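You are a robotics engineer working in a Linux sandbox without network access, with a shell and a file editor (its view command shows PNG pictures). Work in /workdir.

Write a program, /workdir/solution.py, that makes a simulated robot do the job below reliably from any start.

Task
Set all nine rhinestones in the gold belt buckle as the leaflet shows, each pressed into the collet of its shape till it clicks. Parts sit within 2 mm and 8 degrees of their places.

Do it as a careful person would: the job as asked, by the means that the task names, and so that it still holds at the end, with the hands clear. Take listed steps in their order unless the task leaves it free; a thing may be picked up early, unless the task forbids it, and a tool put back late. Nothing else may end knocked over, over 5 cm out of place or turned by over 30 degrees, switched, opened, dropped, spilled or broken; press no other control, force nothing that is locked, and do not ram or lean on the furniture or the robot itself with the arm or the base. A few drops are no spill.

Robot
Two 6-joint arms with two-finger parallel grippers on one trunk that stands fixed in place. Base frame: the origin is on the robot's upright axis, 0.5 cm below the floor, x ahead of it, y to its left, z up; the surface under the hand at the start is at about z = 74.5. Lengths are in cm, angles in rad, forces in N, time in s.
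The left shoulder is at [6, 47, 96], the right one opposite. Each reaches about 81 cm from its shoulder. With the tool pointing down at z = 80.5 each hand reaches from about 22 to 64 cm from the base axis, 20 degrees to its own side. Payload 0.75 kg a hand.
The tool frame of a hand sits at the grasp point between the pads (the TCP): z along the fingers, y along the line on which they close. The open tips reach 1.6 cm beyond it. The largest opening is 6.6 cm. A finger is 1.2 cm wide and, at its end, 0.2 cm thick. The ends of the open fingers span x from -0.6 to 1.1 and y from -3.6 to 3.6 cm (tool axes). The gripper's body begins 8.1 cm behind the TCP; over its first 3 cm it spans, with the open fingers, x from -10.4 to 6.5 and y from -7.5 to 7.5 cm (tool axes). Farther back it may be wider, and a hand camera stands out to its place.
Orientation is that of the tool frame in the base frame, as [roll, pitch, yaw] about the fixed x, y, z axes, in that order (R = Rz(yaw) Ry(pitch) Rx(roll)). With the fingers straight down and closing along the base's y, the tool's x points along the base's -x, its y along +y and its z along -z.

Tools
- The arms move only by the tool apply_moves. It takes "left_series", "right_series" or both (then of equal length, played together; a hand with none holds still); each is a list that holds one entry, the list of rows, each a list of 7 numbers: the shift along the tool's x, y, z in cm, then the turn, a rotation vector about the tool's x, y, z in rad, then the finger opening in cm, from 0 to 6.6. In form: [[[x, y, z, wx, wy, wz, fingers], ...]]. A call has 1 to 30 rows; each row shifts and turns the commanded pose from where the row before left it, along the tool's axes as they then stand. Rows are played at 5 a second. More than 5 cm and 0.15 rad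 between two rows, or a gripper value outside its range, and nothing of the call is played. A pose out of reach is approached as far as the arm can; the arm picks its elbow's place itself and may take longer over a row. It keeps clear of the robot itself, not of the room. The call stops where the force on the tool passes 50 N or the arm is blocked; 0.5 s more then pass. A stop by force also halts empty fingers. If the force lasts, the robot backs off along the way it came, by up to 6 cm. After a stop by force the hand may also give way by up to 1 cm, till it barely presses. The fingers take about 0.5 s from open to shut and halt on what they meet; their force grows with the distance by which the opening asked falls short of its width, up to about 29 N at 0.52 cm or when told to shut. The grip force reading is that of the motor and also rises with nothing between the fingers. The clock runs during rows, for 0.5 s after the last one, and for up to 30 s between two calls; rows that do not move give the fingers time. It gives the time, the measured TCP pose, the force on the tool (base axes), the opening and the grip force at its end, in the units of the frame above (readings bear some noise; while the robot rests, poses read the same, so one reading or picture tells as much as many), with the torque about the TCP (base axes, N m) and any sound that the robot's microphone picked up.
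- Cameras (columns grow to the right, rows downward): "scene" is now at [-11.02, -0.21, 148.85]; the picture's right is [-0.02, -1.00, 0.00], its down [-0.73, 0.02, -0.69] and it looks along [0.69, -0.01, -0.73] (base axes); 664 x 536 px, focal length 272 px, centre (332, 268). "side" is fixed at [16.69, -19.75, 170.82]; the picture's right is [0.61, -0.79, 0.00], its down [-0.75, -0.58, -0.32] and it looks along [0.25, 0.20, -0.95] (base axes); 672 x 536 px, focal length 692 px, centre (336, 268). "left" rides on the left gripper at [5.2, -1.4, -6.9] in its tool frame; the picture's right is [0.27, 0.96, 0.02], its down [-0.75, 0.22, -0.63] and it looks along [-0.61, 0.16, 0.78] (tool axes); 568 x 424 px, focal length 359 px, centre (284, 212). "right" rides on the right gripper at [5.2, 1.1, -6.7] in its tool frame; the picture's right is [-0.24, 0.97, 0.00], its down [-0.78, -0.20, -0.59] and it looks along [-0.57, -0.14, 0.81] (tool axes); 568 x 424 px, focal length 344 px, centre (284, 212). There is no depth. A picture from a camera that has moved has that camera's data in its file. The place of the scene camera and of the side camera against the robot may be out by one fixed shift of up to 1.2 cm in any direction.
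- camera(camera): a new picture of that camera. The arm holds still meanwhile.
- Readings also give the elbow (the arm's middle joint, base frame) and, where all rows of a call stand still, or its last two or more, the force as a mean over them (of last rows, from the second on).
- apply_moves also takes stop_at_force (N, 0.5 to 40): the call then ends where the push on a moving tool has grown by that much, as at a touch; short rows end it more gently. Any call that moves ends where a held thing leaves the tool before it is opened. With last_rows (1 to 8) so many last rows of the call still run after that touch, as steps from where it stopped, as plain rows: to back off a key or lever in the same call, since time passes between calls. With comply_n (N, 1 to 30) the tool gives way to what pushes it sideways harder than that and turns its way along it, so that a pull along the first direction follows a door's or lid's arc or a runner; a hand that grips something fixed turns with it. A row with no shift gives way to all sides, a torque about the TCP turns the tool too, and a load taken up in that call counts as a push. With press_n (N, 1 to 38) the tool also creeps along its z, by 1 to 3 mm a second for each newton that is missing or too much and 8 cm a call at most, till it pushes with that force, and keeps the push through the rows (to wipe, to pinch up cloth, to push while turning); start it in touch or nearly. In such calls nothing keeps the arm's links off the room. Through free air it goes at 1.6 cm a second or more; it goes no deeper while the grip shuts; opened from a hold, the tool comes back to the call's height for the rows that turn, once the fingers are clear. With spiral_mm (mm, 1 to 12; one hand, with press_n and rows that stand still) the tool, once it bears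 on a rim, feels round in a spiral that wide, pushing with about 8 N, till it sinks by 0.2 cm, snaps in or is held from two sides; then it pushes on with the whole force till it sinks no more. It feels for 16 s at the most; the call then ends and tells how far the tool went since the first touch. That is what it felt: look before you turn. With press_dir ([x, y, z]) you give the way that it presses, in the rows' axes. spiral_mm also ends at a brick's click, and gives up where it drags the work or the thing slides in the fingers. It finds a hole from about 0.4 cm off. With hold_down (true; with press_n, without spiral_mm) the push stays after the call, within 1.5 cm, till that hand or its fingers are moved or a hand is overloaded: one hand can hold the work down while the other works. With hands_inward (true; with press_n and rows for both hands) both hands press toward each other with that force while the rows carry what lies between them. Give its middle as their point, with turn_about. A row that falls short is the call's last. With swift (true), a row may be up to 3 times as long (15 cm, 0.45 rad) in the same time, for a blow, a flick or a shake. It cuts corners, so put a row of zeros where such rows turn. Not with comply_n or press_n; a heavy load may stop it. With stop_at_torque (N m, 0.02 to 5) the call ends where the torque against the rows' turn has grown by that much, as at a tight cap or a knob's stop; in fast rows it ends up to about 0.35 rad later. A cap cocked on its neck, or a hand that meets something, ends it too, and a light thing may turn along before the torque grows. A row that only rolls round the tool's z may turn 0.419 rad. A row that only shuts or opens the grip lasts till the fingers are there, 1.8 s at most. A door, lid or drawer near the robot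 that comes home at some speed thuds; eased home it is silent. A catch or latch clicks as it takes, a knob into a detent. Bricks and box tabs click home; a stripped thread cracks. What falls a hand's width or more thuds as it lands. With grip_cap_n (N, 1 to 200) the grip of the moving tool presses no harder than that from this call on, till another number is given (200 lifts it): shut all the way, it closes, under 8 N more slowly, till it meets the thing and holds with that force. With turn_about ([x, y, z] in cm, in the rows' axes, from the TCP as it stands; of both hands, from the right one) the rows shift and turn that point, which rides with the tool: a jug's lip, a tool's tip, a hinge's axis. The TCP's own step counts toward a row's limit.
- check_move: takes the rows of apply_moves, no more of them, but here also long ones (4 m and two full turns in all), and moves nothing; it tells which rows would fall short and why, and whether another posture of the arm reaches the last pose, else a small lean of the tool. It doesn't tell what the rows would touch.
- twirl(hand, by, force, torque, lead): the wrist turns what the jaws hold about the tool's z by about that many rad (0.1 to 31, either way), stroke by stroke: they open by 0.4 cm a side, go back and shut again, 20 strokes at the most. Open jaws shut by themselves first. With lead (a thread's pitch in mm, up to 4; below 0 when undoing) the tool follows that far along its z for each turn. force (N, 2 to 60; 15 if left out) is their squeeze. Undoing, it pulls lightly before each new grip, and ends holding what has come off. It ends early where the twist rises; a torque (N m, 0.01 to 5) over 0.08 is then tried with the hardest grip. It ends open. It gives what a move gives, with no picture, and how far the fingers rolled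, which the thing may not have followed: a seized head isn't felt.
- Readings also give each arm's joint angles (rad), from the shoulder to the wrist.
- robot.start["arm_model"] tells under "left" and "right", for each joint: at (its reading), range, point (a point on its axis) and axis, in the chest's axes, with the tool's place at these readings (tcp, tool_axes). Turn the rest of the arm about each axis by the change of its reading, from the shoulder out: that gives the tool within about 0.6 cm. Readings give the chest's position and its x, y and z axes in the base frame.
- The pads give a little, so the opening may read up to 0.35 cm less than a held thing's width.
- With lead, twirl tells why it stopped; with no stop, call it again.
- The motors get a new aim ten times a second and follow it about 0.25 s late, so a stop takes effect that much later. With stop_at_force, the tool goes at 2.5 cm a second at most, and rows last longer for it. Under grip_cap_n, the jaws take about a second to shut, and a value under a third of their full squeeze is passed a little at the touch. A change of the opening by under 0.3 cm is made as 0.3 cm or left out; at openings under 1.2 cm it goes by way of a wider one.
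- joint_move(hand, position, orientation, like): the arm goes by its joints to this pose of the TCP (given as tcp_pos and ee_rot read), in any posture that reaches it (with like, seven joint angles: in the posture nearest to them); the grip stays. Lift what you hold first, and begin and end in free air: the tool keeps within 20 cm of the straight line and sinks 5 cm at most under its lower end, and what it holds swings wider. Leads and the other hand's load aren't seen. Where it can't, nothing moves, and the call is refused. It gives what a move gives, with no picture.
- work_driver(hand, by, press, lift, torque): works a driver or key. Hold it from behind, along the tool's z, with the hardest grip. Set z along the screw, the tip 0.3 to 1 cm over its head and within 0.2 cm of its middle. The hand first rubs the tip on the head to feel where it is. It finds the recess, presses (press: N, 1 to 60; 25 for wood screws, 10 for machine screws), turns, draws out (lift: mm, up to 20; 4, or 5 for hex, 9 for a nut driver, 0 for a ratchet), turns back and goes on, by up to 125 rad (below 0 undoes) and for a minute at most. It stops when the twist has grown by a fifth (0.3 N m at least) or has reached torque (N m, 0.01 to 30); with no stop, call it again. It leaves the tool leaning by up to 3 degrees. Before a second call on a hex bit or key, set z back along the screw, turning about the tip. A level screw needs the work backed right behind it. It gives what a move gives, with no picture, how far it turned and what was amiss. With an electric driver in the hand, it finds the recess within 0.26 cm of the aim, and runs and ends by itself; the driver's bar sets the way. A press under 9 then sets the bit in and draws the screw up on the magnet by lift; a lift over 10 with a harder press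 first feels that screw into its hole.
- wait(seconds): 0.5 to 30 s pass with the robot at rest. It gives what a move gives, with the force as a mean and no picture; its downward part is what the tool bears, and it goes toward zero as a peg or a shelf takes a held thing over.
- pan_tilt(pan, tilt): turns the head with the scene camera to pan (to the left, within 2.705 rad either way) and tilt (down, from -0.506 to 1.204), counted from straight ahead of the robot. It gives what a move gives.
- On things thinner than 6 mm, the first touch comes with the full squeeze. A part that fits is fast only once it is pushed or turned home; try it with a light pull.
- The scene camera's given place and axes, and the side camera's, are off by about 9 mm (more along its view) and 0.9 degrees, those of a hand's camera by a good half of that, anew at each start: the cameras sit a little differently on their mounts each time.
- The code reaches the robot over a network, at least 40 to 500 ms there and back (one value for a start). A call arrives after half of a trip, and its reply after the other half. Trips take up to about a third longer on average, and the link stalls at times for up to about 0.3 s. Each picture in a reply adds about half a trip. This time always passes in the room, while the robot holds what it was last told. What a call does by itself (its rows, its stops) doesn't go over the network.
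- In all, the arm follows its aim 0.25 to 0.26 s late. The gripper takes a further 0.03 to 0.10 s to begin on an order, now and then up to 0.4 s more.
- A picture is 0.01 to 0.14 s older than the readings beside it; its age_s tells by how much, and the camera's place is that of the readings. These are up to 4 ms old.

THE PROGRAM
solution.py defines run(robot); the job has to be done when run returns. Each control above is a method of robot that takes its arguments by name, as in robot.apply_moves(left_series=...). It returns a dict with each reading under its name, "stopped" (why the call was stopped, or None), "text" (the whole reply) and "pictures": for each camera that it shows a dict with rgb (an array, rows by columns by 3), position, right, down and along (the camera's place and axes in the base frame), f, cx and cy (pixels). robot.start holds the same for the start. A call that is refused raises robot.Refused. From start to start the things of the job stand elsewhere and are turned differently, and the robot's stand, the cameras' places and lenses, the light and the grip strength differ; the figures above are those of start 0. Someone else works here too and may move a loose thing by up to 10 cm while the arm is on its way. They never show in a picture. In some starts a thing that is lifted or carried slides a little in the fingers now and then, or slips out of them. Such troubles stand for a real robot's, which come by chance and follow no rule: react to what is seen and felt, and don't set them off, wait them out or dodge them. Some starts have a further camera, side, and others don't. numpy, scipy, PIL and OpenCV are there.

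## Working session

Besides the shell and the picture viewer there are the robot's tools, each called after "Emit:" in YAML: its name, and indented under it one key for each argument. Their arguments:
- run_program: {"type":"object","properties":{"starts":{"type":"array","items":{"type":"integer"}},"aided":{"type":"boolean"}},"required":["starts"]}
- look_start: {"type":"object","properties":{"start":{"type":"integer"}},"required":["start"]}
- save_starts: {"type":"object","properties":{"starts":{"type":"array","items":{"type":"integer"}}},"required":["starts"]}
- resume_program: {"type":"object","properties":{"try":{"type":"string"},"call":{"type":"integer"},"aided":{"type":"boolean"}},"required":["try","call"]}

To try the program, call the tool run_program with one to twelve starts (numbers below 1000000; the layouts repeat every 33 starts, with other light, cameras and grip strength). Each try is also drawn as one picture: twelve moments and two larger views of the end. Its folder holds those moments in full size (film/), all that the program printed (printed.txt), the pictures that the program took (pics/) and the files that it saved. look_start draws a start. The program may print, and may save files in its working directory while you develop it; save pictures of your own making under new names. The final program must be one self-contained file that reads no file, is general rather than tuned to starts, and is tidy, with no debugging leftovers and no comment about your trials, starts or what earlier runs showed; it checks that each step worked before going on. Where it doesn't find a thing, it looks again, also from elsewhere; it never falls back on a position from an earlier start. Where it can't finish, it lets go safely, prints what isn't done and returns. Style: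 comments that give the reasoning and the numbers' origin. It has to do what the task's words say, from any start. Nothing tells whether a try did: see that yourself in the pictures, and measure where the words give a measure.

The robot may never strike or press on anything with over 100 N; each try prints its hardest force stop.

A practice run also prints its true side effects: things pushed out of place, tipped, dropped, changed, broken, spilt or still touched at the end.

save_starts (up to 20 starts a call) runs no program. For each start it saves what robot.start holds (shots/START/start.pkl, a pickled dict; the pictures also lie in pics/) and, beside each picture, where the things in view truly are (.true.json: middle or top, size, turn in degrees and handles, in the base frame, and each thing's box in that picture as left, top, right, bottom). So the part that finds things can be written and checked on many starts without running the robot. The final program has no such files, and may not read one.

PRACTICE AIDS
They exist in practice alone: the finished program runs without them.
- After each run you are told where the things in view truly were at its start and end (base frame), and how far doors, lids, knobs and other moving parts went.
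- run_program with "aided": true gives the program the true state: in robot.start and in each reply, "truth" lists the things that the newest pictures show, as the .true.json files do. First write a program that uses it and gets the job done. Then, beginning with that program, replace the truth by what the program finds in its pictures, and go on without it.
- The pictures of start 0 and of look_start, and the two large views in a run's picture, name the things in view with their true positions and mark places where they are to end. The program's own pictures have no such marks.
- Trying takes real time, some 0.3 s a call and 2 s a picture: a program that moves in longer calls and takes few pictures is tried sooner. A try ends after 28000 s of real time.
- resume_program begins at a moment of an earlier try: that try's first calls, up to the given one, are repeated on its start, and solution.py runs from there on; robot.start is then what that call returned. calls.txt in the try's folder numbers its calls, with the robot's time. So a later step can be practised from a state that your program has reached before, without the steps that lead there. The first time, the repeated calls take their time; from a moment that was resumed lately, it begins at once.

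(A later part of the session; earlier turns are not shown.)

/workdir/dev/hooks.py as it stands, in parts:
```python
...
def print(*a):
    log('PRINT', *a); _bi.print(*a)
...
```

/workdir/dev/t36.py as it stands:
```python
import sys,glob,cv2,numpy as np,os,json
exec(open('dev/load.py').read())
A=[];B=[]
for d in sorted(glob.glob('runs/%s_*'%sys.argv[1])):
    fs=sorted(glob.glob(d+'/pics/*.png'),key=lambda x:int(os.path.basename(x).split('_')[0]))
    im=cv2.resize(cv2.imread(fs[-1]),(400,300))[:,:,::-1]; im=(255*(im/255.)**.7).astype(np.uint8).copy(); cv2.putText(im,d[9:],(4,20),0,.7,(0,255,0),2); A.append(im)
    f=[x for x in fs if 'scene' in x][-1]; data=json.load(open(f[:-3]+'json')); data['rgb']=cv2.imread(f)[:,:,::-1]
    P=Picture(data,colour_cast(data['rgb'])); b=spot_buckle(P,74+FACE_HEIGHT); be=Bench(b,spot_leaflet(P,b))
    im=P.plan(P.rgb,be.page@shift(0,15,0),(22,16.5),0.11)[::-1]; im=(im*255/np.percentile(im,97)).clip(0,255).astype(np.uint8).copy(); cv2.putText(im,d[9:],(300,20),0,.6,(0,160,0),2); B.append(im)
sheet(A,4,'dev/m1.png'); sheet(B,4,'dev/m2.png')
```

Emit:
run_program:
  starts: [30,31,32,52,53,54,55,56,57,58,59,60]

```text
start 30: the program ran to its end; ended at 1527 s after 679 calls; force stops 0; side effects: none; picture: runs/034_start30/film.png
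truly, at the start (base frame, cm): oblong red rhinestone middle [35.6, 22.1, 75.3], turned -48.0 degrees; square green rhinestone middle [56.8, -13.7, 75.3], turned -116.0 degrees; square green rhinestone middle [58.7, 4.5, 75.3], turned 53.0 degrees; pointed purple rhinestone middle [31.9, -22.3, 76.4], turned 165.0 degrees; pointed purple rhinestone middle [48.5, 10.1, 75.4], turned -138.0 degrees; round pink rhinestone middle [36.3, -5.6, 75.3], turned 180.0 degrees; round pink rhinestone middle [56.7, -8.4, 75.3], turned -74.0 degrees; round pink rhinestone middle [29.8, -1.1, 75.3], turned 22.0 degrees; round pink rhinestone middle [26.4, -12.1, 75.3], turned -165.0 degrees; stone board middle [49.3, 17.7, 75.2], turned 63.0 degrees; stone board middle [37.8, -24.3, 75.2], turned -99.0 degrees; gold belt buckle middle [46.9, -3.9, 77.5], turned -100.0 degrees; red barrel bead middle [35.2, -41.2, 76.7], turned -72.0 degrees; gold spacer bead middle [30.6, -42.7, 76.1], turned -72.0 degrees; faceted pink bead middle [25.9, -44.2, 76.5], turned -72.0 degrees; bead board middle [31.3, -45.1, 75.2], turned -72.0 degrees
truly, at the end (base frame, cm): oblong red rhinestone middle [46.9, -3.8, 78.0], turned 80.0 degrees; square green rhinestone middle [46.3, -7.3, 78.0], turned -100.0 degrees; square green rhinestone middle [47.5, -0.4, 78.0], turned -10.0 degrees; pointed purple rhinestone middle [48.1, 2.6, 78.0], turned 79.0 degrees; pointed purple rhinestone middle [45.7, -10.3, 78.0], turned -100.0 degrees; round pink rhinestone middle [43.3, -5.2, 78.0], turned 78.0 degrees; round pink rhinestone middle [44.1, -1.3, 78.0], turned -88.0 degrees; round pink rhinestone middle [49.7, -6.4, 78.0], turned -175.0 degrees; round pink rhinestone middle [50.4, -2.4, 78.0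], turned -37.0 degrees; faceted pink bead middle [25.9, -44.2, 76.5], turned -72.0 degrees; gold spacer bead middle [30.6, -42.7, 76.1], turned -72.0 degrees; red barrel bead middle [35.2, -41.2, 76.7], turned -72.0 degrees; round cream bead middle [27.5, -49.0, 76.4], turned -72.0 degrees; gold spacer bead middle [32.1, -47.5, 76.1], turned -72.0 degrees; faceted blue bead middle [36.8, -46.0, 76.5], turned -72.0 degrees; bead board middle [31.3, -45.1, 75.2], turned -72.0 degrees
Setback: the pointed purple stone isn't under the fingers
Setback: the pointed purple stone isn't where it was
Setback: the right arm stopped: stopped in row 26 (right hand): the held thing left the tool; the commanded pose is now the measured one
Setback: the pointed purple stone isn't where it was
Setback: the round pink stone didn't click

start 31: the program ran to its end; ended at 1534 s after 598 calls; force stops 0; side effects: none; picture: runs/034_start31/film.png
truly, at the start (base frame, cm): oblong red rhinestone middle [38.4, -11.2, 75.0], turned 140.0 degrees; square green rhinestone middle [37.8, -31.6, 75.0], turned 50.0 degrees; square green rhinestone middle [48.6, -32.9, 75.0], turned -36.0 degrees; pointed purple rhinestone middle [37.9, -50.3, 75.0], turned 52.0 degrees; pointed purple rhinestone middle [51.1, -5.9, 76.1], turned -129.0 degrees; round pink rhinestone middle [50.6, 1.2, 76.1], turned -67.0 degrees; round pink rhinestone middle [27.2, -18.9, 75.0], turned 114.0 degrees; round pink rhinestone middle [31.9, -33.3, 75.0], turned 102.0 degrees; round pink rhinestone middle [37.5, -22.6, 75.0], turned 171.0 degrees; stone board middle [47.8, -1.2, 74.9], turned -129.0 degrees; stone board middle [35.9, -40.8, 74.9], turned -101.0 degrees; gold belt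 buckle middle [45.8, -20.3, 77.1], turned -103.0 degrees; faceted pink bead middle [31.1, -61.6, 76.1], turned -96.0 degrees; gold spacer bead middle [35.8, -62.1, 75.8], turned -96.0 degrees; red barrel bead middle [40.6, -62.6, 76.4], turned -96.0 degrees; leaflet middle [70.9, -29.7, 87.4], turned -87.0 degrees
truly, at the end (base frame, cm): oblong red rhinestone middle [45.8, -20.3, 77.7], turned -102.0 degrees; square green rhinestone middle [45.0, -23.8, 77.7], turned -12.0 degrees; square green rhinestone middle [46.5, -16.9, 77.7], turned -101.0 degrees; pointed purple rhinestone middle [44.3, -26.7, 77.7], turned 76.0 degrees; pointed purple rhinestone middle [47.2, -13.9, 77.7], turned -104.0 degrees; round pink rhinestone middle [48.5, -23.0, 77.7], turned 78.0 degrees; round pink rhinestone middle [49.4, -19.0, 77.7], turned 76.0 degrees; round pink rhinestone middle [42.2, -21.6, 77.7], turned -163.0 degrees; round pink rhinestone middle [43.0, -17.6, 77.7], turned 165.0 degrees; stone board middle [35.9, -40.8, 74.9], turned -101.0 degrees; faceted pink bead middle [31.1, -61.6, 76.1], turned -96.0 degrees; gold spacer bead middle [35.8, -62.1, 75.8], turned -96.0 degrees; red barrel bead middle [40.6, -62.6, 76.4], turned -96.0 degrees; round cream bead middle [30.6, -66.5, 76.0], turned -96.0 degrees; bead board middle [35.6, -64.5, 74.9], turned -96.0 degrees; gold spacer bead middle [35.3, -67.0, 75.8], turned -96.0 degrees
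Setback: the right hand met something on its way down
Setback: the round pink stone isn't where it was

start 32: the program ran to its end; ended at 1154 s after 442 calls; force stops 0; side effects: none; picture: runs/034_start32/film.png
truly, at the start (base frame, cm): oblong red rhinestone middle [30.3, -10.4, 75.2], turned 79.0 degrees; square green rhinestone middle [47.2, -48.1, 75.2], turned -53.0 degrees; square green rhinestone middle [51.3, -5.6, 75.6], turned 13.0 degrees; pointed purple rhinestone middle [43.0, -32.8, 76.2], turned -97.0 degrees; pointed purple rhinestone middle [33.0, -17.4, 75.2], turned 32.0 degrees; round pink rhinestone middle [30.8, 5.4, 75.2], turned 101.0 degrees; round pink rhinestone middle [33.8, -29.8, 75.2], turned -115.0 degrees; round pink rhinestone middle [33.5, -44.2, 75.2], turned 30.0 degrees; round pink rhinestone middle [55.9, -24.9, 75.2], turned 55.0 degrees; stone board middle [44.7, 0.2, 75.1], turned -122.0 degrees; stone board middle [45.4, -34.9, 75.1], turned -82.0 degrees; gold belt buckle middle [42.9, -18.4, 77.3], turned -87.0 degrees; red barrel bead middle [48.8, -55.5, 76.5], turned -48.0 degrees; gold spacer bead middle [45.2, -58.8, 76.0], turned -48.0 degrees; faceted pink bead middle [41.6, -62.0, 76.3], turned -48.0 degrees; bead board middle [46.9, -60.6, 75.1], turned -48.0 degrees
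truly, at the end (base frame, cm): oblong red rhinestone middle [42.9, -18.4, 77.9], turned 93.0 degrees; square green rhinestone middle [43.1, -22.0, 77.9], turned 2.0 degrees; square green rhinestone middle [42.7, -14.9, 77.9], turned 3.0 degrees; pointed purple rhinestone middle [43.2, -25.1, 77.9], turned -87.0 degrees; pointed purple rhinestone middle [42.6, -11.8, 77.9], turned 93.0 degrees; round pink rhinestone middle [39.7, -20.6, 77.9], turned 60.0 degrees; round pink rhinestone middle [46.1, -16.3, 77.9], turned -85.0 degrees; round pink rhinestone middle [46.3, -20.3, 77.9], turned 64.0 degrees; round pink rhinestone middle [39.5, -16.6, 77.9], turned 93.0 degrees; cream pearl stud middle [49.0, 39.3, 76.8], turned -126.0 degrees; stone board middle [45.4, -34.9, 75.1], turned -82.0 degrees; pink crystal stud middle [52.7, 36.6, 76.9], turned -126.0 degrees; faceted pink bead middle [41.6, -62.0, 76.3], turned -48.0 degrees; gold spacer bead middle [45.2, -58.8, 76.0], turned -48.0 degrees; red barrel bead middle [48.8, -55.5, 76.5], turned -48.0 degrees; bead board middle [46.9, -60.6, 75.1], turned -48.0 degrees
Setback: the square green stone doesn't show from the side
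Setback: the square green stone isn't where it was

start 52: the program ran to its end; ended at 1110 s after 504 calls; force stops 1, the hardest at 53 N; side effects: none; picture: runs/034_start52/film.png
truly, at the start (base frame, cm): oblong red rhinestone middle [51.8, 12.7, 73.8], turned 157.0 degrees; square green rhinestone middle [35.0, -16.2, 73.8], turned 105.0 degrees; square green rhinestone middle [38.5, -7.8, 73.8], turned 1.0 degrees; pointed purple rhinestone middle [40.1, -15.6, 73.8], turned -143.0 degrees; pointed purple rhinestone middle [30.2, -13.5, 73.8], turned 148.0 degrees; round pink rhinestone middle [31.4, 13.3, 74.8], turned 154.0 degrees; round pink rhinestone middle [34.2, 0.5, 73.8], turned -113.0 degrees; round pink rhinestone middle [49.0, -35.9, 73.8], turned 175.0 degrees; round pink rhinestone middle [45.4, -38.6, 73.8], turned -87.0 degrees; stone board middle [39.4, 12.7, 73.7], turned -92.0 degrees; gold belt buckle middle [48.0, -6.8, 76.0], turned -84.0 degrees; stone board middle [52.8, -27.4, 73.7], turned -125.0 degrees; red barrel bead middle [46.4, -47.2, 75.2], turned -58.0 degrees; gold spacer bead middle [42.2, -49.9, 74.6], turned -58.0 degrees; leaflet middle [70.8, 2.7, 85.8], turned -81.0 degrees; faceted pink bead middle [38.0, -52.5, 75.0], turned -58.0 degrees
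truly, at the end (base frame, cm): oblong red rhinestone middle [48.0, -6.7, 76.6], turned 96.0 degrees; square green rhinestone middle [47.6, -3.1, 76.6], turned -174.0 degrees; square green rhinestone middle [48.3, -10.3, 76.6], turned -174.0 degrees; pointed purple rhinestone middle [47.2, 0.0, 76.6], turned -84.0 degrees; pointed purple rhinestone middle [48.7, -13.5, 76.6], turned -84.0 degrees; round pink rhinestone middle [51.1, -4.3, 76.6], turned 66.0 degrees; round pink rhinestone middle [44.4, -5.0, 76.6], turned -84.0 degrees; round pink rhinestone middle [44.9, -9.1, 76.6], turned -85.0 degrees; round pink rhinestone middle [51.5, -8.4, 76.6], turned -56.0 degrees; faceted pink bead middle [38.0, -52.5, 75.0], turned -58.0 degrees; gold spacer bead middle [42.2, -49.9, 74.6], turned -58.0 degrees; red barrel bead middle [46.4, -47.2, 75.2], turned -58.0 degrees; round cream bead middle [40.7, -56.8, 74.8], turned -58.0 degrees; bead board middle [43.5, -52.0, 73.7], turned -58.0 degrees; gold spacer bead middle [44.9, -54.2, 74.6], turned -58.0 degrees; faceted blue bead middle [49.1, -51.6, 75.0], turned -58.0 degrees
Setback: the right arm stopped: stopped in row 3 (right hand): the force on the tool passed its limit at 53 N (the readings are from after the stop); the commanded pose is now the measured one

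start 53: the program ran to its end; ended at 1348 s after 580 calls; force stops 0; side effects: none; picture: runs/034_start53/film.png
truly, at the start (base frame, cm): 
truly, at the end (base frame, cm): oblong red rhinestone middle [52.3, 0.0, 77.3], turned -98.0 degrees; square green rhinestone middle [51.9, -3.6, 77.3], turned 82.0 degrees; square green rhinestone middle [52.8, 3.5, 77.3], turned -98.0 degrees; pointed purple rhinestone middle [51.4, -6.7, 77.3], turned -98.0 degrees; pointed purple rhinestone middle [53.3, 6.6, 77.3], turned -98.0 degrees; round pink rhinestone middle [49.3, 2.5, 77.3], turned -10.0 degrees; round pink rhinestone middle [55.9, 1.6, 77.3], turned -8.0 degrees; round pink rhinestone middle [55.3, -2.5, 77.3], turned 143.0 degrees; round pink rhinestone middle [48.8, -1.6, 77.3], turned -99.0 degrees; round cream bead middle [40.7, -43.1, 75.5], turned -131.0 degrees; faceted pink bead middle [43.9, -39.5, 75.6], turned -131.0 degrees; bare gold stem middle [41.9, -57.1, 83.3], turned -98.0 degrees; gold spacer bead middle [44.2, -46.2, 75.3], turned -131.0 degrees; gold spacer bead middle [47.4, -42.6, 75.3], turned -131.0 degrees; bead board middle [45.8, -44.4, 74.4], turned -131.0 degrees; faceted blue bead middle [47.7, -49.3, 75.6], turned -131.0 degrees
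Setback: the square green stone isn't where it was
Setback: the pointed purple stone didn't click
Setback: the stone has turned too far in the fingers

start 54: the program ran to its end; ended at 1176 s after 544 calls; force stops 0; side effects: none; picture: runs/034_start54/film.png
truly, at the start (base frame, cm): oblong red rhinestone middle [51.7, 3.8, 73.9], turned 83.0 degrees; square green rhinestone middle [42.3, -28.1, 74.9], turned -32.0 degrees; square green rhinestone middle [32.7, -0.8, 73.9], turned -154.0 degrees; pointed purple rhinestone middle [32.3, -21.8, 74.9], turned 144.0 degrees; pointed purple rhinestone middle [45.1, 8.0, 73.9], turned -123.0 degrees; round pink rhinestone middle [48.3, 16.8, 74.9], turned 145.0 degrees; round pink rhinestone middle [39.4, -18.2, 74.9], turned 26.0 degrees; round pink rhinestone middle [27.3, -8.7, 73.9], turned -154.0 degrees; round pink rhinestone middle [31.8, 4.2, 73.9], turned -177.0 degrees; gold belt buckle middle [43.2, -3.3, 76.1], turned -91.0 degrees; stone board middle [40.8, -23.1, 73.8], turned -78.0 degrees; stone board middle [41.4, 16.2, 73.8], turned -83.0 degrees; gold spacer bead middle [43.1, -41.2, 74.8], turned -35.0 degrees; faceted pink bead middle [40.3, -45.3, 75.1], turned -35.0 degrees; bead board middle [45.2, -42.7, 73.8], turned -35.0 degrees; gold spacer bead middle [47.4, -44.1, 74.8], turned -35.0 degrees
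truly, at the end (base frame, cm): oblong red rhinestone middle [43.3, -3.3, 76.7], turned 90.0 degrees; square green rhinestone middle [43.3, 0.3, 76.7], turned 90.0 degrees; square green rhinestone middle [43.3, -6.9, 76.7], turned -180.0 degrees; pointed purple rhinestone middle [43.3, -10.0, 76.7], turned 90.0 degrees; pointed purple rhinestone middle [43.3, 3.4, 76.7], turned -89.0 degrees; round pink rhinestone middle [46.6, -1.2, 76.7], turned 60.0 degrees; round pink rhinestone middle [40.0, -5.3, 76.7], turned 30.0 degrees; round pink rhinestone middle [46.6, -5.3, 76.7], turned 29.0 degrees; round pink rhinestone middle [40.0, -1.3, 76.7], turned 151.0 degrees; faceted pink bead middle [40.3, -45.3, 75.1], turned -35.0 degrees; gold spacer bead middle [43.1, -41.2, 74.8], turned -35.0 degrees; round cream bead middle [44.5, -48.2, 75.0], turned -35.0 degrees; red barrel bead middle [46.0, -37.1, 75.4], turned -35.0 degrees; bead board middle [45.2, -42.7, 73.8], turned -35.0 degrees; gold spacer bead middle [47.4, -44.1, 74.8], turned -35.0 degrees; bare gold stem middle [40.6, -61.3, 82.5], turned -91.0 degrees

start 55: the program ran to its end; ended at 1091 s after 495 calls; force stops 0; side effects: none; picture: runs/034_start55/film.png
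truly, at the start (base frame, cm): oblong red rhinestone middle [37.0, 23.0, 75.0], turned -9.0 degrees; square green rhinestone middle [40.2, -25.4, 75.0], turned -25.0 degrees; square green rhinestone middle [56.1, 17.6, 75.9], turned 65.0 degrees; pointed purple rhinestone middle [28.8, -13.8, 75.0], turned -8.0 degrees; pointed purple rhinestone middle [65.9, 24.8, 75.0], turned 140.0 degrees; round pink rhinestone middle [57.6, -6.5, 75.0], turned -93.0 degrees; round pink rhinestone middle [33.6, -12.9, 75.0], turned -74.0 degrees; round pink rhinestone middle [31.1, 3.0, 75.0], turned -137.0 degrees; round pink rhinestone middle [37.6, 2.6, 75.0], turned -58.0 degrees; gold belt buckle middle [49.8, 2.3, 77.0], turned -101.0 degrees; stone board middle [45.9, -19.9, 74.9], turned -133.0 degrees; faceted pink bead middle [33.1, -34.3, 76.1], turned -117.0 degrees; stone board middle [52.2, 18.8, 74.9], turned -102.0 degrees; gold spacer bead middle [37.3, -36.4, 75.7], turned -117.0 degrees; round cream bead middle [30.9, -38.7, 76.0], turned -117.0 degrees; red barrel bead middle [41.6, -38.5, 76.3], turned -117.0 degrees
truly, at the end (base frame, cm): oblong red rhinestone middle [49.8, 2.3, 77.6], turned -101.0 degrees; square green rhinestone middle [49.2, -1.2, 77.6], turned 169.0 degrees; square green rhinestone middle [50.5, 5.7, 77.6], turned 169.0 degrees; pointed purple rhinestone middle [48.6, -4.1, 77.6], turned -101.0 degrees; pointed purple rhinestone middle [51.0, 8.6, 77.6], turned 79.0 degrees; round pink rhinestone middle [47.0, 4.8, 77.6], turned -152.0 degrees; round pink rhinestone middle [52.6, -0.3, 77.6], turned -67.0 degrees; round pink rhinestone middle [53.3, 3.6, 77.6], turned 19.0 degrees; round pink rhinestone middle [46.3, 0.9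, 77.6], turned 77.0 degrees; round cream bead middle [30.9, -38.7, 76.0], turned -117.0 degrees; gold spacer bead middle [35.1, -40.8, 75.7], turned -117.0 degrees; bare gold stem middle [36.7, -54.3, 83.9], turned -101.0 degrees; faceted pink bead middle [33.1, -34.3, 76.1], turned -117.0 degrees; faceted blue bead middle [39.4, -42.9, 76.1], turned -117.0 degrees; gold spacer bead middle [37.3, -36.4, 75.7], turned -117.0 degrees; bead board middle [36.2, -38.6, 74.8], turned -117.0 degrees

start 56: the program ran to its end; ended at 1287 s after 547 calls; force stops 0; side effects: none; picture: runs/034_start56/film.png
truly, at the start (base frame, cm): oblong red rhinestone middle [37.2, 24.8, 76.3], turned 54.0 degrees; square green rhinestone middle [36.7, 12.8, 75.3], turned 6.0 degrees; square green rhinestone middle [45.2, 16.6, 76.3], turned -136.0 degrees; pointed purple rhinestone middle [44.9, -12.4, 76.3], turned -170.0 degrees; pointed purple rhinestone middle [55.6, -2.1, 75.3], turned 32.0 degrees; round pink rhinestone middle [36.0, -0.3, 75.3], turned -11.0 degrees; round pink rhinestone middle [26.9, -11.7, 75.3], turned 31.0 degrees; round pink rhinestone middle [53.9, 13.5, 75.3], turned 41.0 degrees; round pink rhinestone middle [49.6, -29.7, 75.3], turned 119.0 degrees; stone board middle [42.0, 19.9, 75.2], turned -106.0 degrees; gold belt buckle middle [46.0, 1.4, 77.3], turned -90.0 degrees; leaflet middle [72.3, 1.9, 88.2], turned -101.0 degrees; stone board middle [46.7, -15.8, 75.2], turned -88.0 degrees; faceted pink bead middle [39.6, -41.1, 76.4], turned -76.0 degrees
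truly, at the end (base frame, cm): oblong red rhinestone middle [46.1, 1.5, 77.9], turned -90.0 degrees; square green rhinestone middle [46.1, 4.9, 77.9], turned -1.0 degrees; square green rhinestone middle [46.1, -2.0, 77.9], turned 90.0 degrees; pointed purple rhinestone middle [46.0, -5.0, 77.9], turned -89.0 degrees; pointed purple rhinestone middle [46.1, 7.9, 77.9], turned -90.0 degrees; round pink rhinestone middle [42.9, 3.5, 77.9], turned -33.0 degrees; round pink rhinestone middle [49.3, 3.4, 77.9], turned 151.0 degrees; round pink rhinestone middle [42.9, -0.5, 77.9], turned 89.0 degrees; round pink rhinestone middle [49.2, -0.5, 77.9], turned -123.0 degrees; faceted pink bead middle [39.6, -41.1, 76.4], turned -76.0 degrees; round cream bead middle [40.8, -46.0, 76.3], turned -76.0 degrees; gold spacer bead middle [44.3, -39.9, 76.1], turned -76.0 degrees; bare gold stem middle [43.6, -56.5, 84.3], turned -90.0 degrees; gold spacer bead middle [45.6, -44.8, 76.1], turned -76.0 degrees; bead board middle [44.9, -42.4, 75.2], turned -76.0 degrees; red barrel bead middle [49.0, -38.7, 76.7], turned -76.0 degrees
Setback: the oblong red stone isn't where it was
Setback: the round pink stone didn't click

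start 57: the program ran to its end; ended at 1182 s after 542 calls; force stops 0; side effects: none; picture: runs/034_start57/film.png
truly, at the start (base frame, cm): oblong red rhinestone middle [43.2, 13.1, 75.0], turned -135.0 degrees; square green rhinestone middle [61.9, -3.1, 74.3], turned -18.0 degrees; square green rhinestone middle [40.8, -1.6, 74.3], turned 110.0 degrees; pointed purple rhinestone middle [33.0, -18.4, 74.3], turned 31.0 degrees; pointed purple rhinestone middle [38.2, 5.7, 74.3], turned 40.0 degrees; round pink rhinestone middle [39.4, -22.7, 74.3], turned -42.0 degrees; round pink rhinestone middle [30.9, -13.0, 74.3], turned -43.0 degrees; round pink rhinestone middle [34.4, -10.1, 74.3], turned 60.0 degrees; round pink rhinestone middle [52.5, -3.0, 74.3], turned 8.0 degrees; gold belt buckle middle [50.5, -15.1, 76.4], turned -103.0 degrees; stone board middle [51.0, 6.6, 74.2], turned -104.0 degrees; stone board middle [44.2, -33.2, 74.2], turned -103.0 degrees; red barrel bead middle [37.3, -47.7, 75.6], turned -84.0 degrees
truly, at the end (base frame, cm): oblong red rhinestone middle [50.5, -15.1, 77.0], turned 77.0 degrees; square green rhinestone middle [51.3, -11.7, 77.0], turned 77.0 degrees; square green rhinestone middle [49.7, -18.5, 77.0], turned 77.0 degrees; pointed purple rhinestone middle [49.0, -21.5, 77.0], turned 76.0 degrees; pointed purple rhinestone middle [52.0, -8.7, 77.0], turned -104.0 degrees; round pink rhinestone middle [54.1, -13.9, 77.0], turned -45.0 degrees; round pink rhinestone middle [53.2, -17.8, 77.0], turned -13.0 degrees; round pink rhinestone middle [46.9, -16.3, 77.0], turned 47.0 degrees; round pink rhinestone middle [47.8, -12.4, 77.0], turned -72.0 degrees; faceted pink bead middle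 [27.6, -48.8, 75.4], turned -84.0 degrees; gold spacer bead middle [32.5, -48.3, 75.1], turned -84.0 degrees; red barrel bead middle [37.3, -47.7, 75.6], turned -84.0 degrees; round cream bead middle [28.1, -53.9, 75.3], turned -84.0 degrees; gold spacer bead middle [33.0, -53.4, 75.1], turned -84.0 degrees; bead board middle [32.7, -50.8, 74.2], turned -84.0 degrees; faceted blue bead middle [37.9, -52.8, 75.4], turned -84.0 degrees
Setback: there is no view of the place

start 58: the program ran to its end; ended at 1231 s after 521 calls; force stops 0; side effects: none; picture: runs/034_start58/film.png
truly, at the start (base frame, cm): oblong red rhinestone middle [44.4, 9.5, 75.7], turned -88.0 degrees; square green rhinestone middle [39.8, -45.5, 74.7], turned -51.0 degrees; square green rhinestone middle [35.5, 4.3, 74.7], turned -36.0 degrees; pointed purple rhinestone middle [29.9, -15.9, 74.7], turned -30.0 degrees; pointed purple rhinestone middle [32.5, -2.5, 74.7], turned 160.0 degrees; round pink rhinestone middle [25.0, -17.7, 74.7], turned 135.0 degrees; round pink rhinestone middle [27.6, -35.3, 74.7], turned -115.0 degrees; round pink rhinestone middle [30.9, -28.6, 74.7], turned 30.0 degrees; round pink rhinestone middle [37.7, -15.4, 74.7], turned -37.0 degrees; stone board middle [48.1, 6.6, 74.6], turned -97.0 degrees; gold belt buckle middle [46.0, -14.2, 76.8], turned -94.0 degrees; stone board middle [45.5, -32.4, 74.6], turned -110.0 degrees; leaflet middle [67.3, -18.6, 87.0], turned -90.0 degrees; faceted pink bead middle [38.0, -53.9, 75.8], turned -80.0 degrees; gold spacer bead middle [42.7, -53.0, 75.5], turned -80.0 degrees; red barrel bead middle [47.4, -52.1, 76.1], turned -80.0 degrees
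truly, at the end (base frame, cm): oblong red rhinestone middle [46.0, -14.1, 77.4], turned -93.0 degrees; square green rhinestone middle [45.7, -17.6, 77.4], turned -94.0 degrees; square green rhinestone middle [46.2, -10.6, 77.4], turned 86.0 degrees; pointed purple rhinestone middle [46.4, -7.6, 77.4], turned -93.0 degrees; pointed purple rhinestone middle [45.5, -20.6, 77.4], turned 86.0 degrees; round pink rhinestone middle [42.6, -15.9, 77.4], turned 116.0 degrees; round pink rhinestone middle [49.0, -16.3, 77.4], turned 179.0 degrees; round pink rhinestone middle [49.3, -12.3, 77.4], turned -36.0 degrees; round pink rhinestone middle [42.9, -11.9, 77.4], turned -34.0 degrees; faceted pink bead middle [38.0, -53.9, 75.8], turned -80.0 degrees; gold spacer bead middle [42.7, -53.0, 75.5], turned -80.0 degrees; round cream bead middle [38.9, -58.8, 75.7], turned -80.0 degrees; red barrel bead middle [47.4, -52.1, 76.1], turned -80.0 degrees; bead board middle [43.2, -55.5, 74.6], turned -80.0 degrees; stone board middle [45.5, -32.4, 74.6], turned -110.0 degrees; gold spacer bead middle [43.6, -57.9, 75.5], turned -80.0 degrees
Setback: the round pink stone isn't where it was

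start 59: the program ran to its end; ended at 1430 s after 576 calls; force stops 1, the hardest at 50 N; side effects: none; picture: runs/034_start59/film.png
truly, at the start (base frame, cm): oblong red rhinestone middle [65.3, 14.9, 73.9], turned -121.0 degrees; square green rhinestone middle [37.7, 4.0, 73.9], turned -140.0 degrees; square green rhinestone middle [33.4, 9.2, 73.9], turned 165.0 degrees; pointed purple rhinestone middle [50.2, -17.3, 73.9], turned 72.0 degrees; pointed purple rhinestone middle [39.9, 15.4, 73.9], turned -17.0 degrees; round pink rhinestone middle [35.4, 24.7, 73.9], turned -59.0 degrees; round pink rhinestone middle [36.4, -10.2, 73.9], turned 80.0 degrees; round pink rhinestone middle [61.1, 12.0, 73.9], turned 164.0 degrees; round pink rhinestone middle [59.7, 17.9, 73.9], turned 126.0 degrees; gold belt buckle middle [52.3, 14.0, 76.1], turned -79.0 degrees; stone board middle [47.7, 34.2, 73.8], turned -81.0 degrees; stone board middle [56.3, -4.6, 73.8], turned -87.0 degrees
truly, at the end (base frame, cm): oblong red rhinestone middle [52.3, 14.0, 76.7], turned -80.0 degrees; square green rhinestone middle [51.7, 17.6, 76.7], turned -170.0 degrees; square green rhinestone middle [52.9, 10.5, 76.7], turned -80.0 degrees; pointed purple rhinestone middle [53.5, 7.4, 76.7], turned 100.0 degrees; pointed purple rhinestone middle [51.1, 20.6, 76.7], turned -80.0 degrees; round pink rhinestone middle [55.2, 16.6, 76.7], turned -80.0 degrees; round pink rhinestone middle [55.9, 12.6, 76.7], turned 131.0 degrees; round pink rhinestone middle [49.4, 11.4, 76.7], turned 129.0 degrees; round pink rhinestone middle [48.7, 15.4, 76.7], turned -52.0 degrees; stone board middle [47.7, 34.2, 73.8], turned -81.0 degrees; bare gold stem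 middle [60.9, -43.4, 82.1], turned -79.0 degrees; gold spacer bead middle [59.2, -33.1, 74.7], turned -116.0 degrees; faceted pink bead middle [57.0, -26.6, 75.0], turned -116.0 degrees
Setback: the oblong red stone isn't where it was
Setback: the left arm stopped: stopped in row 3 (left hand): the force on the tool passed its limit at 50 N (the readings are from after the stop); the commanded pose is now the measured one

start 60: the program ran to its end; ended at 1192 s after 498 calls; force stops 0; side effects: none; picture: runs/034_start60/film.png
truly, at the start (base frame, cm): oblong red rhinestone middle [62.6, 25.0, 75.3], turned -95.0 degrees; square green rhinestone middle [25.9, -24.8, 75.3], turned 71.0 degrees; square green rhinestone middle [47.0, 21.5, 76.3], turned -91.0 degrees; pointed purple rhinestone middle [40.9, 2.6, 75.3], turned -56.0 degrees; pointed purple rhinestone middle [45.4, -17.5, 76.3], turned -165.0 degrees; round pink rhinestone middle [53.5, 12.4, 75.3], turned 30.0 degrees; round pink rhinestone middle [35.8, 0.2, 75.3], turned 128.0 degrees; round pink rhinestone middle [42.6, 22.7, 76.3], turned -78.0 degrees; round pink rhinestone middle [46.0, -24.6, 75.3], turned -8.0 degrees; stone board middle [43.7, 25.2, 75.1], turned 72.0 degrees; gold belt buckle middle [49.9, 2.1, 77.4], turned -98.0 degrees; stone board middle [40.5, -14.4, 75.1], turned 89.0 degrees; faceted pink bead middle [42.5, -37.7, 76.3], turned -124.0 degrees; leaflet middle [69.5, -9.4, 87.4], turned -97.0 degrees; round cream bead middle [39.8, -41.8, 76.2], turned -124.0 degrees; gold spacer bead middle [46.4, -40.3, 76.0], turned -124.0 degrees
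truly, at the end (base frame, cm): oblong red rhinestone middle [49.9, 2.1, 78.0], turned -97.0 degrees; square green rhinestone middle [49.5, -1.4, 78.0], turned -7.0 degrees; square green rhinestone middle [50.4, 5.7, 78.0], turned -97.0 degrees; pointed purple rhinestone middle [50.7, 8.7, 78.0], turned -97.0 degrees; pointed purple rhinestone middle [49.1, -4.4, 78.0], turned -98.0 degrees; round pink rhinestone middle [46.9, 4.6, 78.0], turned -69.0 degrees; round pink rhinestone middle [46.4, 0.6, 78.0], turned 113.0 degrees; round pink rhinestone middle [53.4, 3.7, 78.0], turned 113.0 degrees; round pink rhinestone middle [52.9, -0.3, 78.0], turned 52.0 degrees; round cream bead middle [39.8, -41.8, 76.2], turned -124.0 degrees; bare gold stem middle [40.3, -55.2, 83.0], turned -98.0 degrees; faceted pink bead middle [42.5, -37.7, 76.3], turned -124.0 degrees; gold spacer bead middle [43.7, -44.4, 76.0], turned -124.0 degrees; gold spacer bead middle [46.4, -40.3, 76.0], turned -124.0 degrees; bead board middle [45.1, -42.4, 75.1], turned -124.0 degrees; faceted blue bead middle [47.6, -47.1, 76.3], turned -124.0 degrees
Setback: there is no view of the place
```

```bash
cd /workdir && cat > dev/t45.py <<'E'
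import numpy as np
D={30:"46.9 -3.8 80;46.3 -7.3 -100;47.5 -.4 -10;48.1 2.6 79;45.7 -10.3 -100;43.3 -5.2 0;44.1 -1.3 0;49.7 -6.4 0;50.4 -2.4 0",
31:"45.8 -20.3 -102;45 -23.8 -12;46.5 -16.9 -101;44.3 -26.7 76;47.2 -13.9 -104;48.5 -23 0;49.4 -19 0;42.2 -21.6 0;43 -17.6 0",
32:"42.9 -18.4 93;43.1 -22 2;42.7 -14.9 3;43.2 -25.1 -87;42.6 -11.8 93;39.7 -20.6 0;46.1 -16.3 0;46.3 -20.3 0;39.5 -16.6 0",
52:"48 -6.7 96;47.6 -3.1 -174;48.3 -10.3 -174;47.2 0 -84;48.7 -13.5 -84;51.1 -4.3 0;44.4 -5 0;44.9 -9.1 0;51.5 -8.4 0",
53:"52.3 0 -98;51.9 -3.6 82;52.8 3.5 -98;51.4 -6.7 -98;53.3 6.6 -98;49.3 2.5 0;55.9 1.6 0;55.3 -2.5 0;48.8 -1.6 0",
54:"43.3 -3.3 90;43.3 .3 90;43.3 -6.9 -180;43.3 -10 90;43.3 3.4 -89;46.6 -1.2 0;40 -5.3 0;46.6 -5.3 0;40 -1.3 0",
55:"49.8 2.3 -101;49.2 -1.2 169;50.5 5.7 169;48.6 -4.1 -101;51 8.6 79;47 4.8 0;52.6 -.3 0;53.3 3.6 0;46.3 .9 0",
56:"46.1 1.5 -90;46.1 4.9 -1;46.1 -2 90;46 -5 -89;46.1 7.9 -90;42.9 3.5 0;49.3 3.4 0;42.9 -.5 0;49.2 -.5 0",
57:"50.5 -15.1 77;51.3 -11.7 77;49.7 -18.5 77;49 -21.5 76;52 -8.7 -104;54.1 -13.9 0;53.2 -17.8 0;46.9 -16.3 0;47.8 -12.4 0",
58:"46 -14.1 -93;45.7 -17.6 -94;46.2 -10.6 86;46.4 -7.6 -93;45.5 -20.6 86;42.6 -15.9 0;49 -16.3 0;49.3 -12.3 0;42.9 -11.9 0",
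59:"52.3 14 -80;51.7 17.6 -170;52.9 10.5 -80;53.5 7.4 100;51.1 20.6 -80;55.2 16.6 0;55.9 12.6 0;49.4 11.4 0;48.7 15.4 0",
60:"49.9 2.1 -97;49.5 -1.4 -7;50.4 5.7 -97;50.7 8.7 -97;49.1 -4.4 -98;46.9 4.6 0;46.4 .6 0;53.4 3.7 0;52.9 -.3 0"}
M=np.array([0,3.519,-3.519,6.5625,-6.5625]+[a*1.997+b*3.233j for a in(1,-1) for b in(1,-1)])
for s,t in D.items():
    A=np.array([r.split() for r in t.split(';')],float); p=A[:,0]+1j*A[:,1]; p-=p.mean()
    i=np.abs((p*np.exp(-1j*np.radians(A[0,2])))[:,None]-M).argmin(1); m=M[i]
    k=(p*m.conj()).sum()/(abs(m)**2).sum(); per=np.array([180,90,90,180,180])
    print(s,len(set(i)),'worst mm',round(10*abs(p-k*m).max(),1),'worst deg',np.abs((A[:5,2]-np.degrees(np.angle(k))+per/2)%per-per/2).max().round(1))
E
python3 dev/t45.py; python3 dev/t36.py 034
```

```text
30 9 worst mm 0.6 worst deg 0.6
31 9 worst mm 0.7 worst deg 1.5
32 9 worst mm 0.4 worst deg 0.7
52 9 worst mm 0.6 worst deg 0.1
53 9 worst mm 0.6 worst deg 0.1
54 9 worst mm 0.4 worst deg 0.9
55 9 worst mm 0.5 worst deg 0.3
56 9 worst mm 0.5 worst deg 1.4
57 9 worst mm 0.3 worst deg 0.8
58 9 worst mm 0.4 worst deg 0.9
59 9 worst mm 0.6 worst deg 0.2
60 9 worst mm 0.5 worst deg 0.8
```

View /workdir/dev/m1.png

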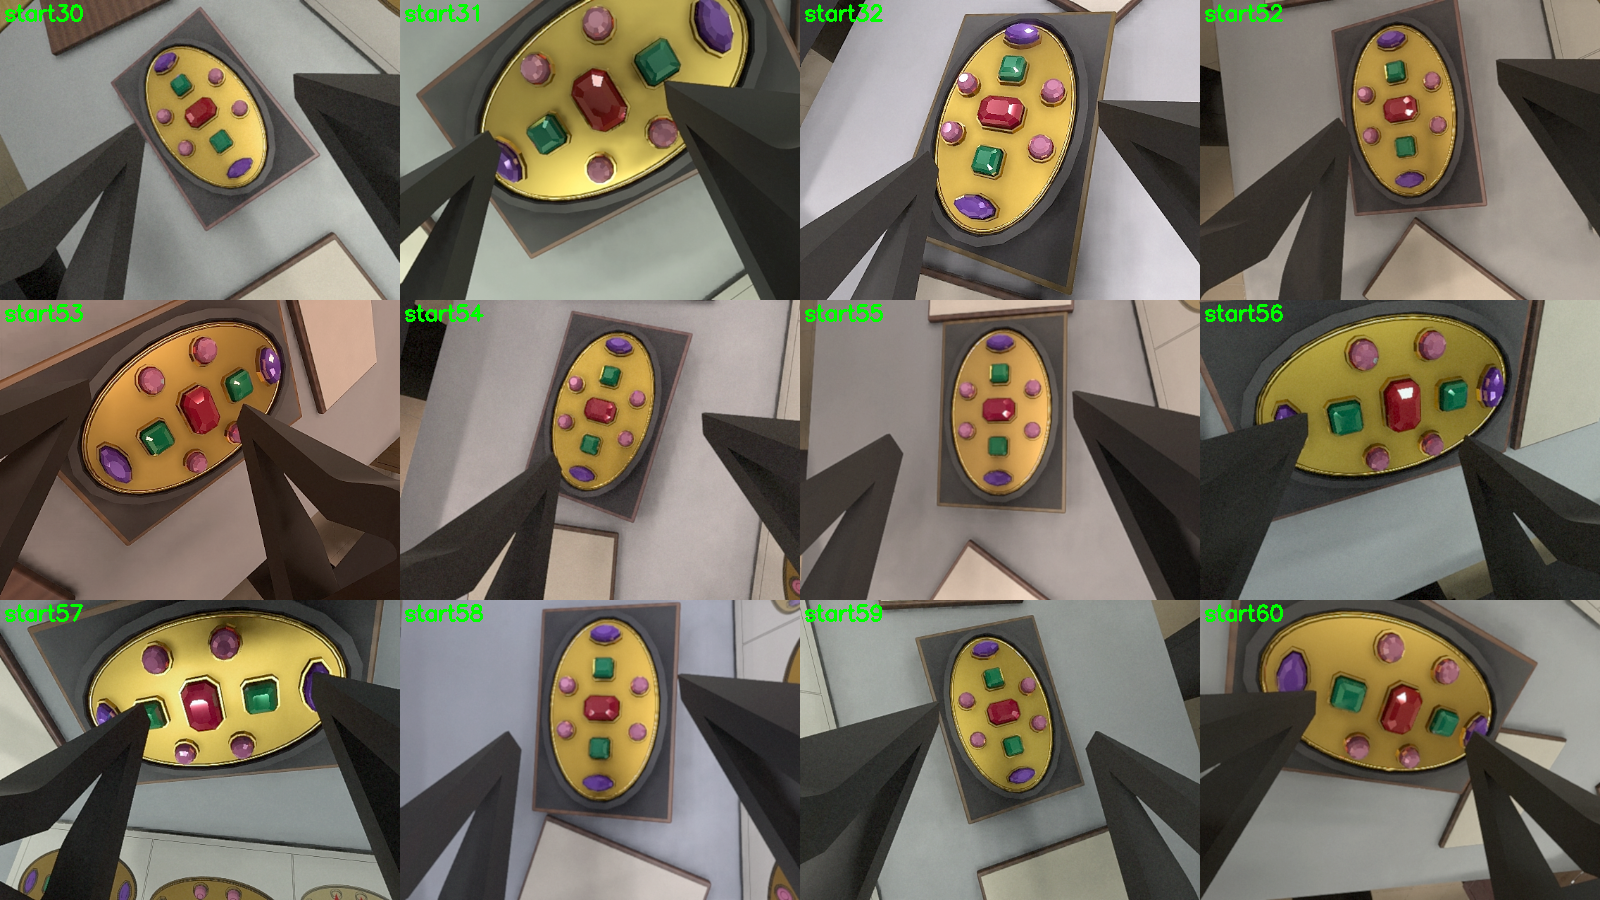

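View /workdir/dev/m2.png

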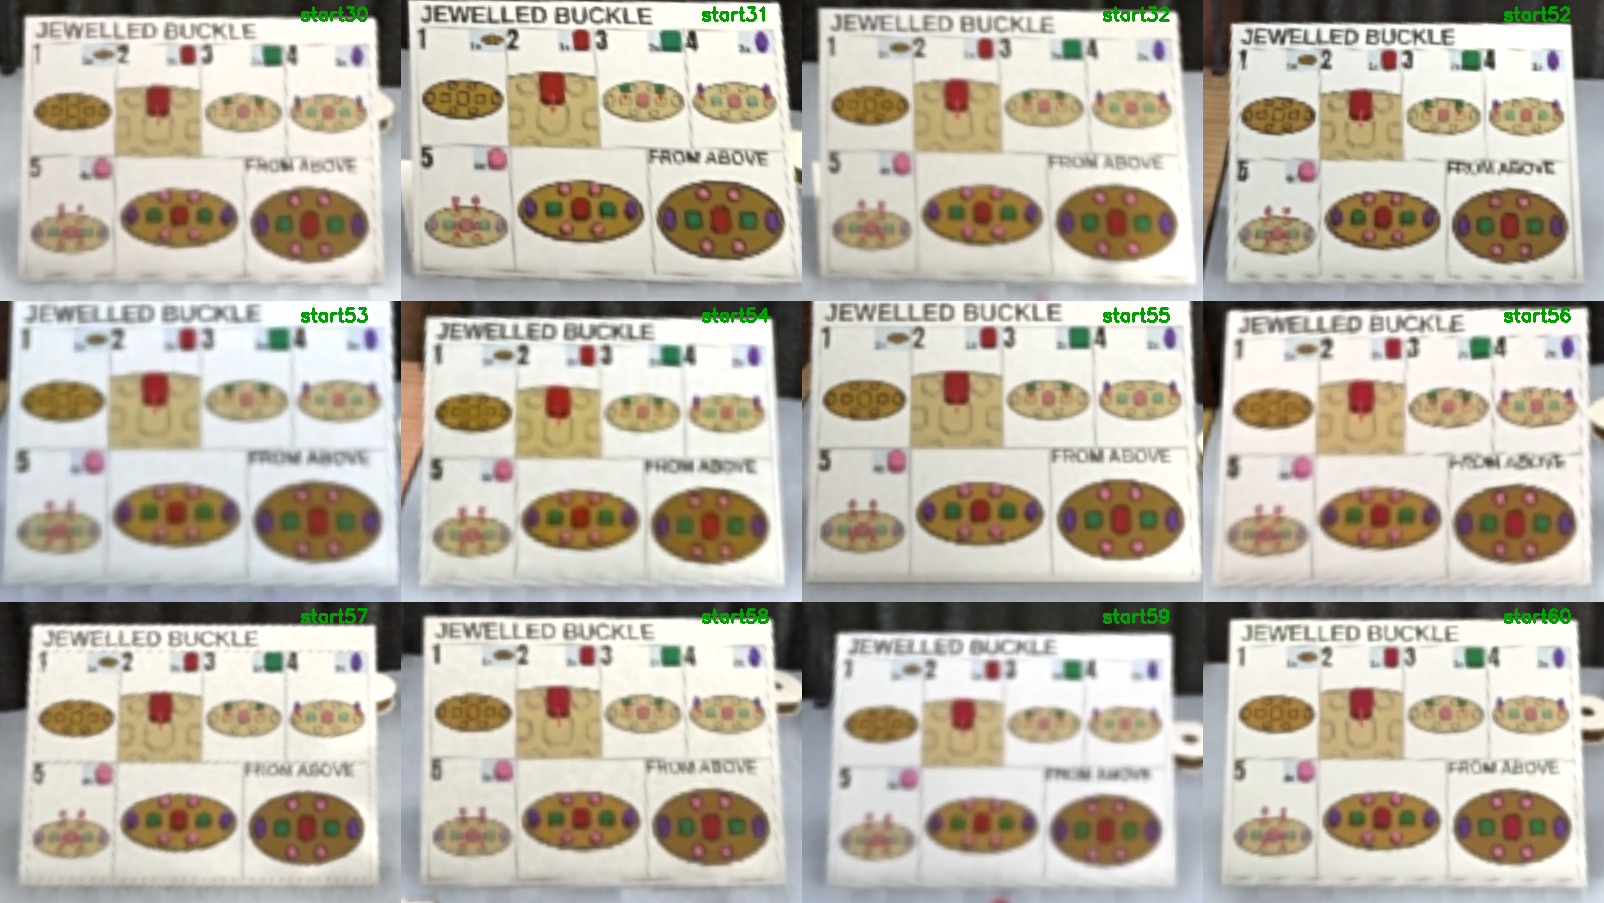

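```bash
cd /workdir && cmp solution.py dev/final_c.py && cmp solution.py runs/034_start60/solution.py && echo "solution.py is the tested file"; grep -c "Not done" runs/034_*/printed.txt | tr '\n' ' '; echo; python3 - <<'E'
import glob,os
for s in (52,59):
    d=f'runs/034_start{s}'
    L=[l.split() for l in open(d+'/calls.txt') if l.split() and l.split()[0].isdigit()]
    cams=[int(l[0]) for l in L if l[3]=='camera']
    pics=sorted(int(os.path.basename(f).split('_')[0]) for f in glob.glob(d+'/pics/*.png') if '/000_' not in f)
    m=dict(zip(cams[::-1],pics[::-1]))
    print(s,[' '.join(l) for l in L if len(l)>4][:5])
    for i,l in enumerate(L):
        if l[3]=='joint_move' and i>70:
            last=max(c for c in cams if c<int(l[0]))
            print(' ',l[0],'last pic',m[last],'call lengths',[round(float(L[k][1])-float(L[k-1][1]),1) for k in range(max(last,i-14),i+1)])
E
```

```text
solution.py is the tested file
runs/034_start30/printed.txt:0 runs/034_start31/printed.txt:0 runs/034_start32/printed.txt:0 runs/034_start52/printed.txt:0 runs/034_start53/printed.txt:0 runs/034_start54/printed.txt:0 runs/034_start55/printed.txt:0 runs/034_start56/printed.txt:0 runs/034_start57/printed.txt:0 runs/034_start58/printed.txt:0 runs/034_start59/printed.txt:0 runs/034_start60/printed.txt:0 
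52 []
  73 last pic 95 call lengths [4.0, 0.8]
  114 last pic 132 call lengths [2.6, 2.5, 2.4, 2.5, 2.5, 2.4, 1.7, 2.3, 1.9, 6.5, 0.9]
  245 last pic 283 call lengths [7.1, 1.1, 0.8]
  261 last pic 289 call lengths [2.7, 1.6, 1.3, 1.2, 1.3, 1.3, 1.2, 1.3, 1.2, 1.7, 1.9, 6.6, 0.9]
  346 last pic 375 call lengths [1.7, 1.3, 1.4, 1.2, 1.3, 1.2, 1.3, 1.2, 1.3, 1.2, 1.3, 1.6, 1.9, 5.3, 0.8]
  352 last pic 397 call lengths [7.2, 0.8]
  496 last pic 530 call lengths [1.2, 1.3, 1.3, 1.2, 1.4, 1.2, 1.3, 1.2, 1.3, 1.2, 1.3, 1.3, 1.6, 1.1, 0.8]
  504 last pic 555 call lengths [5.9, 0.9]
59 []
  85 last pic 109 call lengths [7.3, 1.3, 1.1]
  93 last pic 119 call lengths [4.8, 1.2]
  285 last pic 313 call lengths [2.8, 2.8, 2.7, 1.9, 1.5, 1.5, 1.5, 1.4, 1.6, 1.5, 1.6, 1.8, 2.2, 4.9, 1.1]
  304 last pic 339 call lengths [2.4, 2.0, 1.8, 5.0, 2.2, 1.9, 1.9, 1.8, 7.2, 1.4, 1.1]
  464 last pic 498 call lengths [1.5, 1.6, 1.5, 1.6, 1.4, 1.6, 1.5, 1.5, 1.4, 1.6, 1.5, 1.4, 1.6, 1.5, 1.1]
  516 last pic 551 call lengths [1.5, 1.5, 1.5, 1.5, 1.5, 1.6, 1.5, 1.5, 1.6, 1.5, 1.5, 2.0, 2.1, 5.5, 1.1]
  522 last pic 576 call lengths [7.0, 1.1]
  576 last pic 631 call lengths [6.1, 1.1]
```

```bash
cd /workdir && python3 - <<'E'
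import glob,cv2,numpy as np
T=[]
for s,n in ((52,530),(59,498)):
    im=cv2.imread(glob.glob(f'runs/034_start{s}/pics/{n}_*.png')[0]); im=cv2.resize((255*(im/255.)**.7).astype(np.uint8),(568,424))
    cv2.putText(im,f'start {s}',(4,20),0,.7,(0,255,0),2); T.append(im)
cv2.imwrite('dev/m.png',np.hstack(T))
E
```

```text
(no output)
```

View /workdir/dev/m.png

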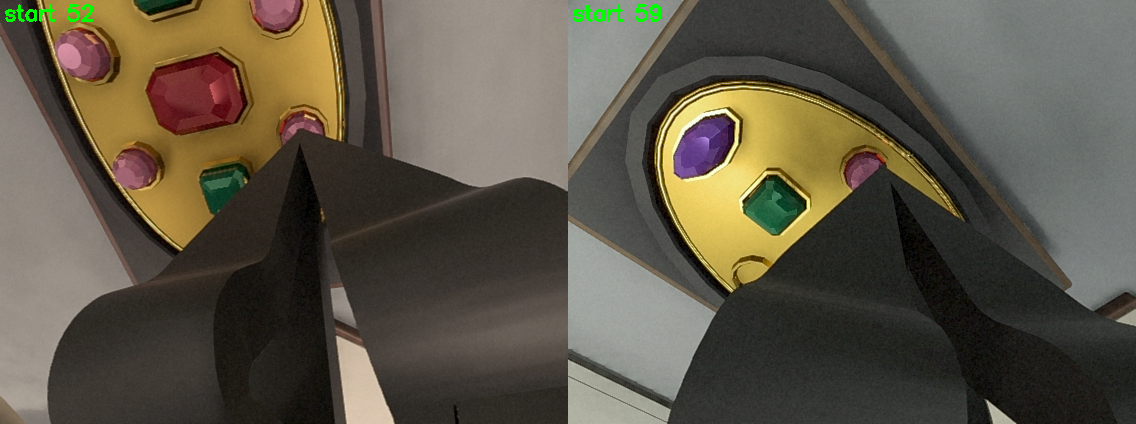

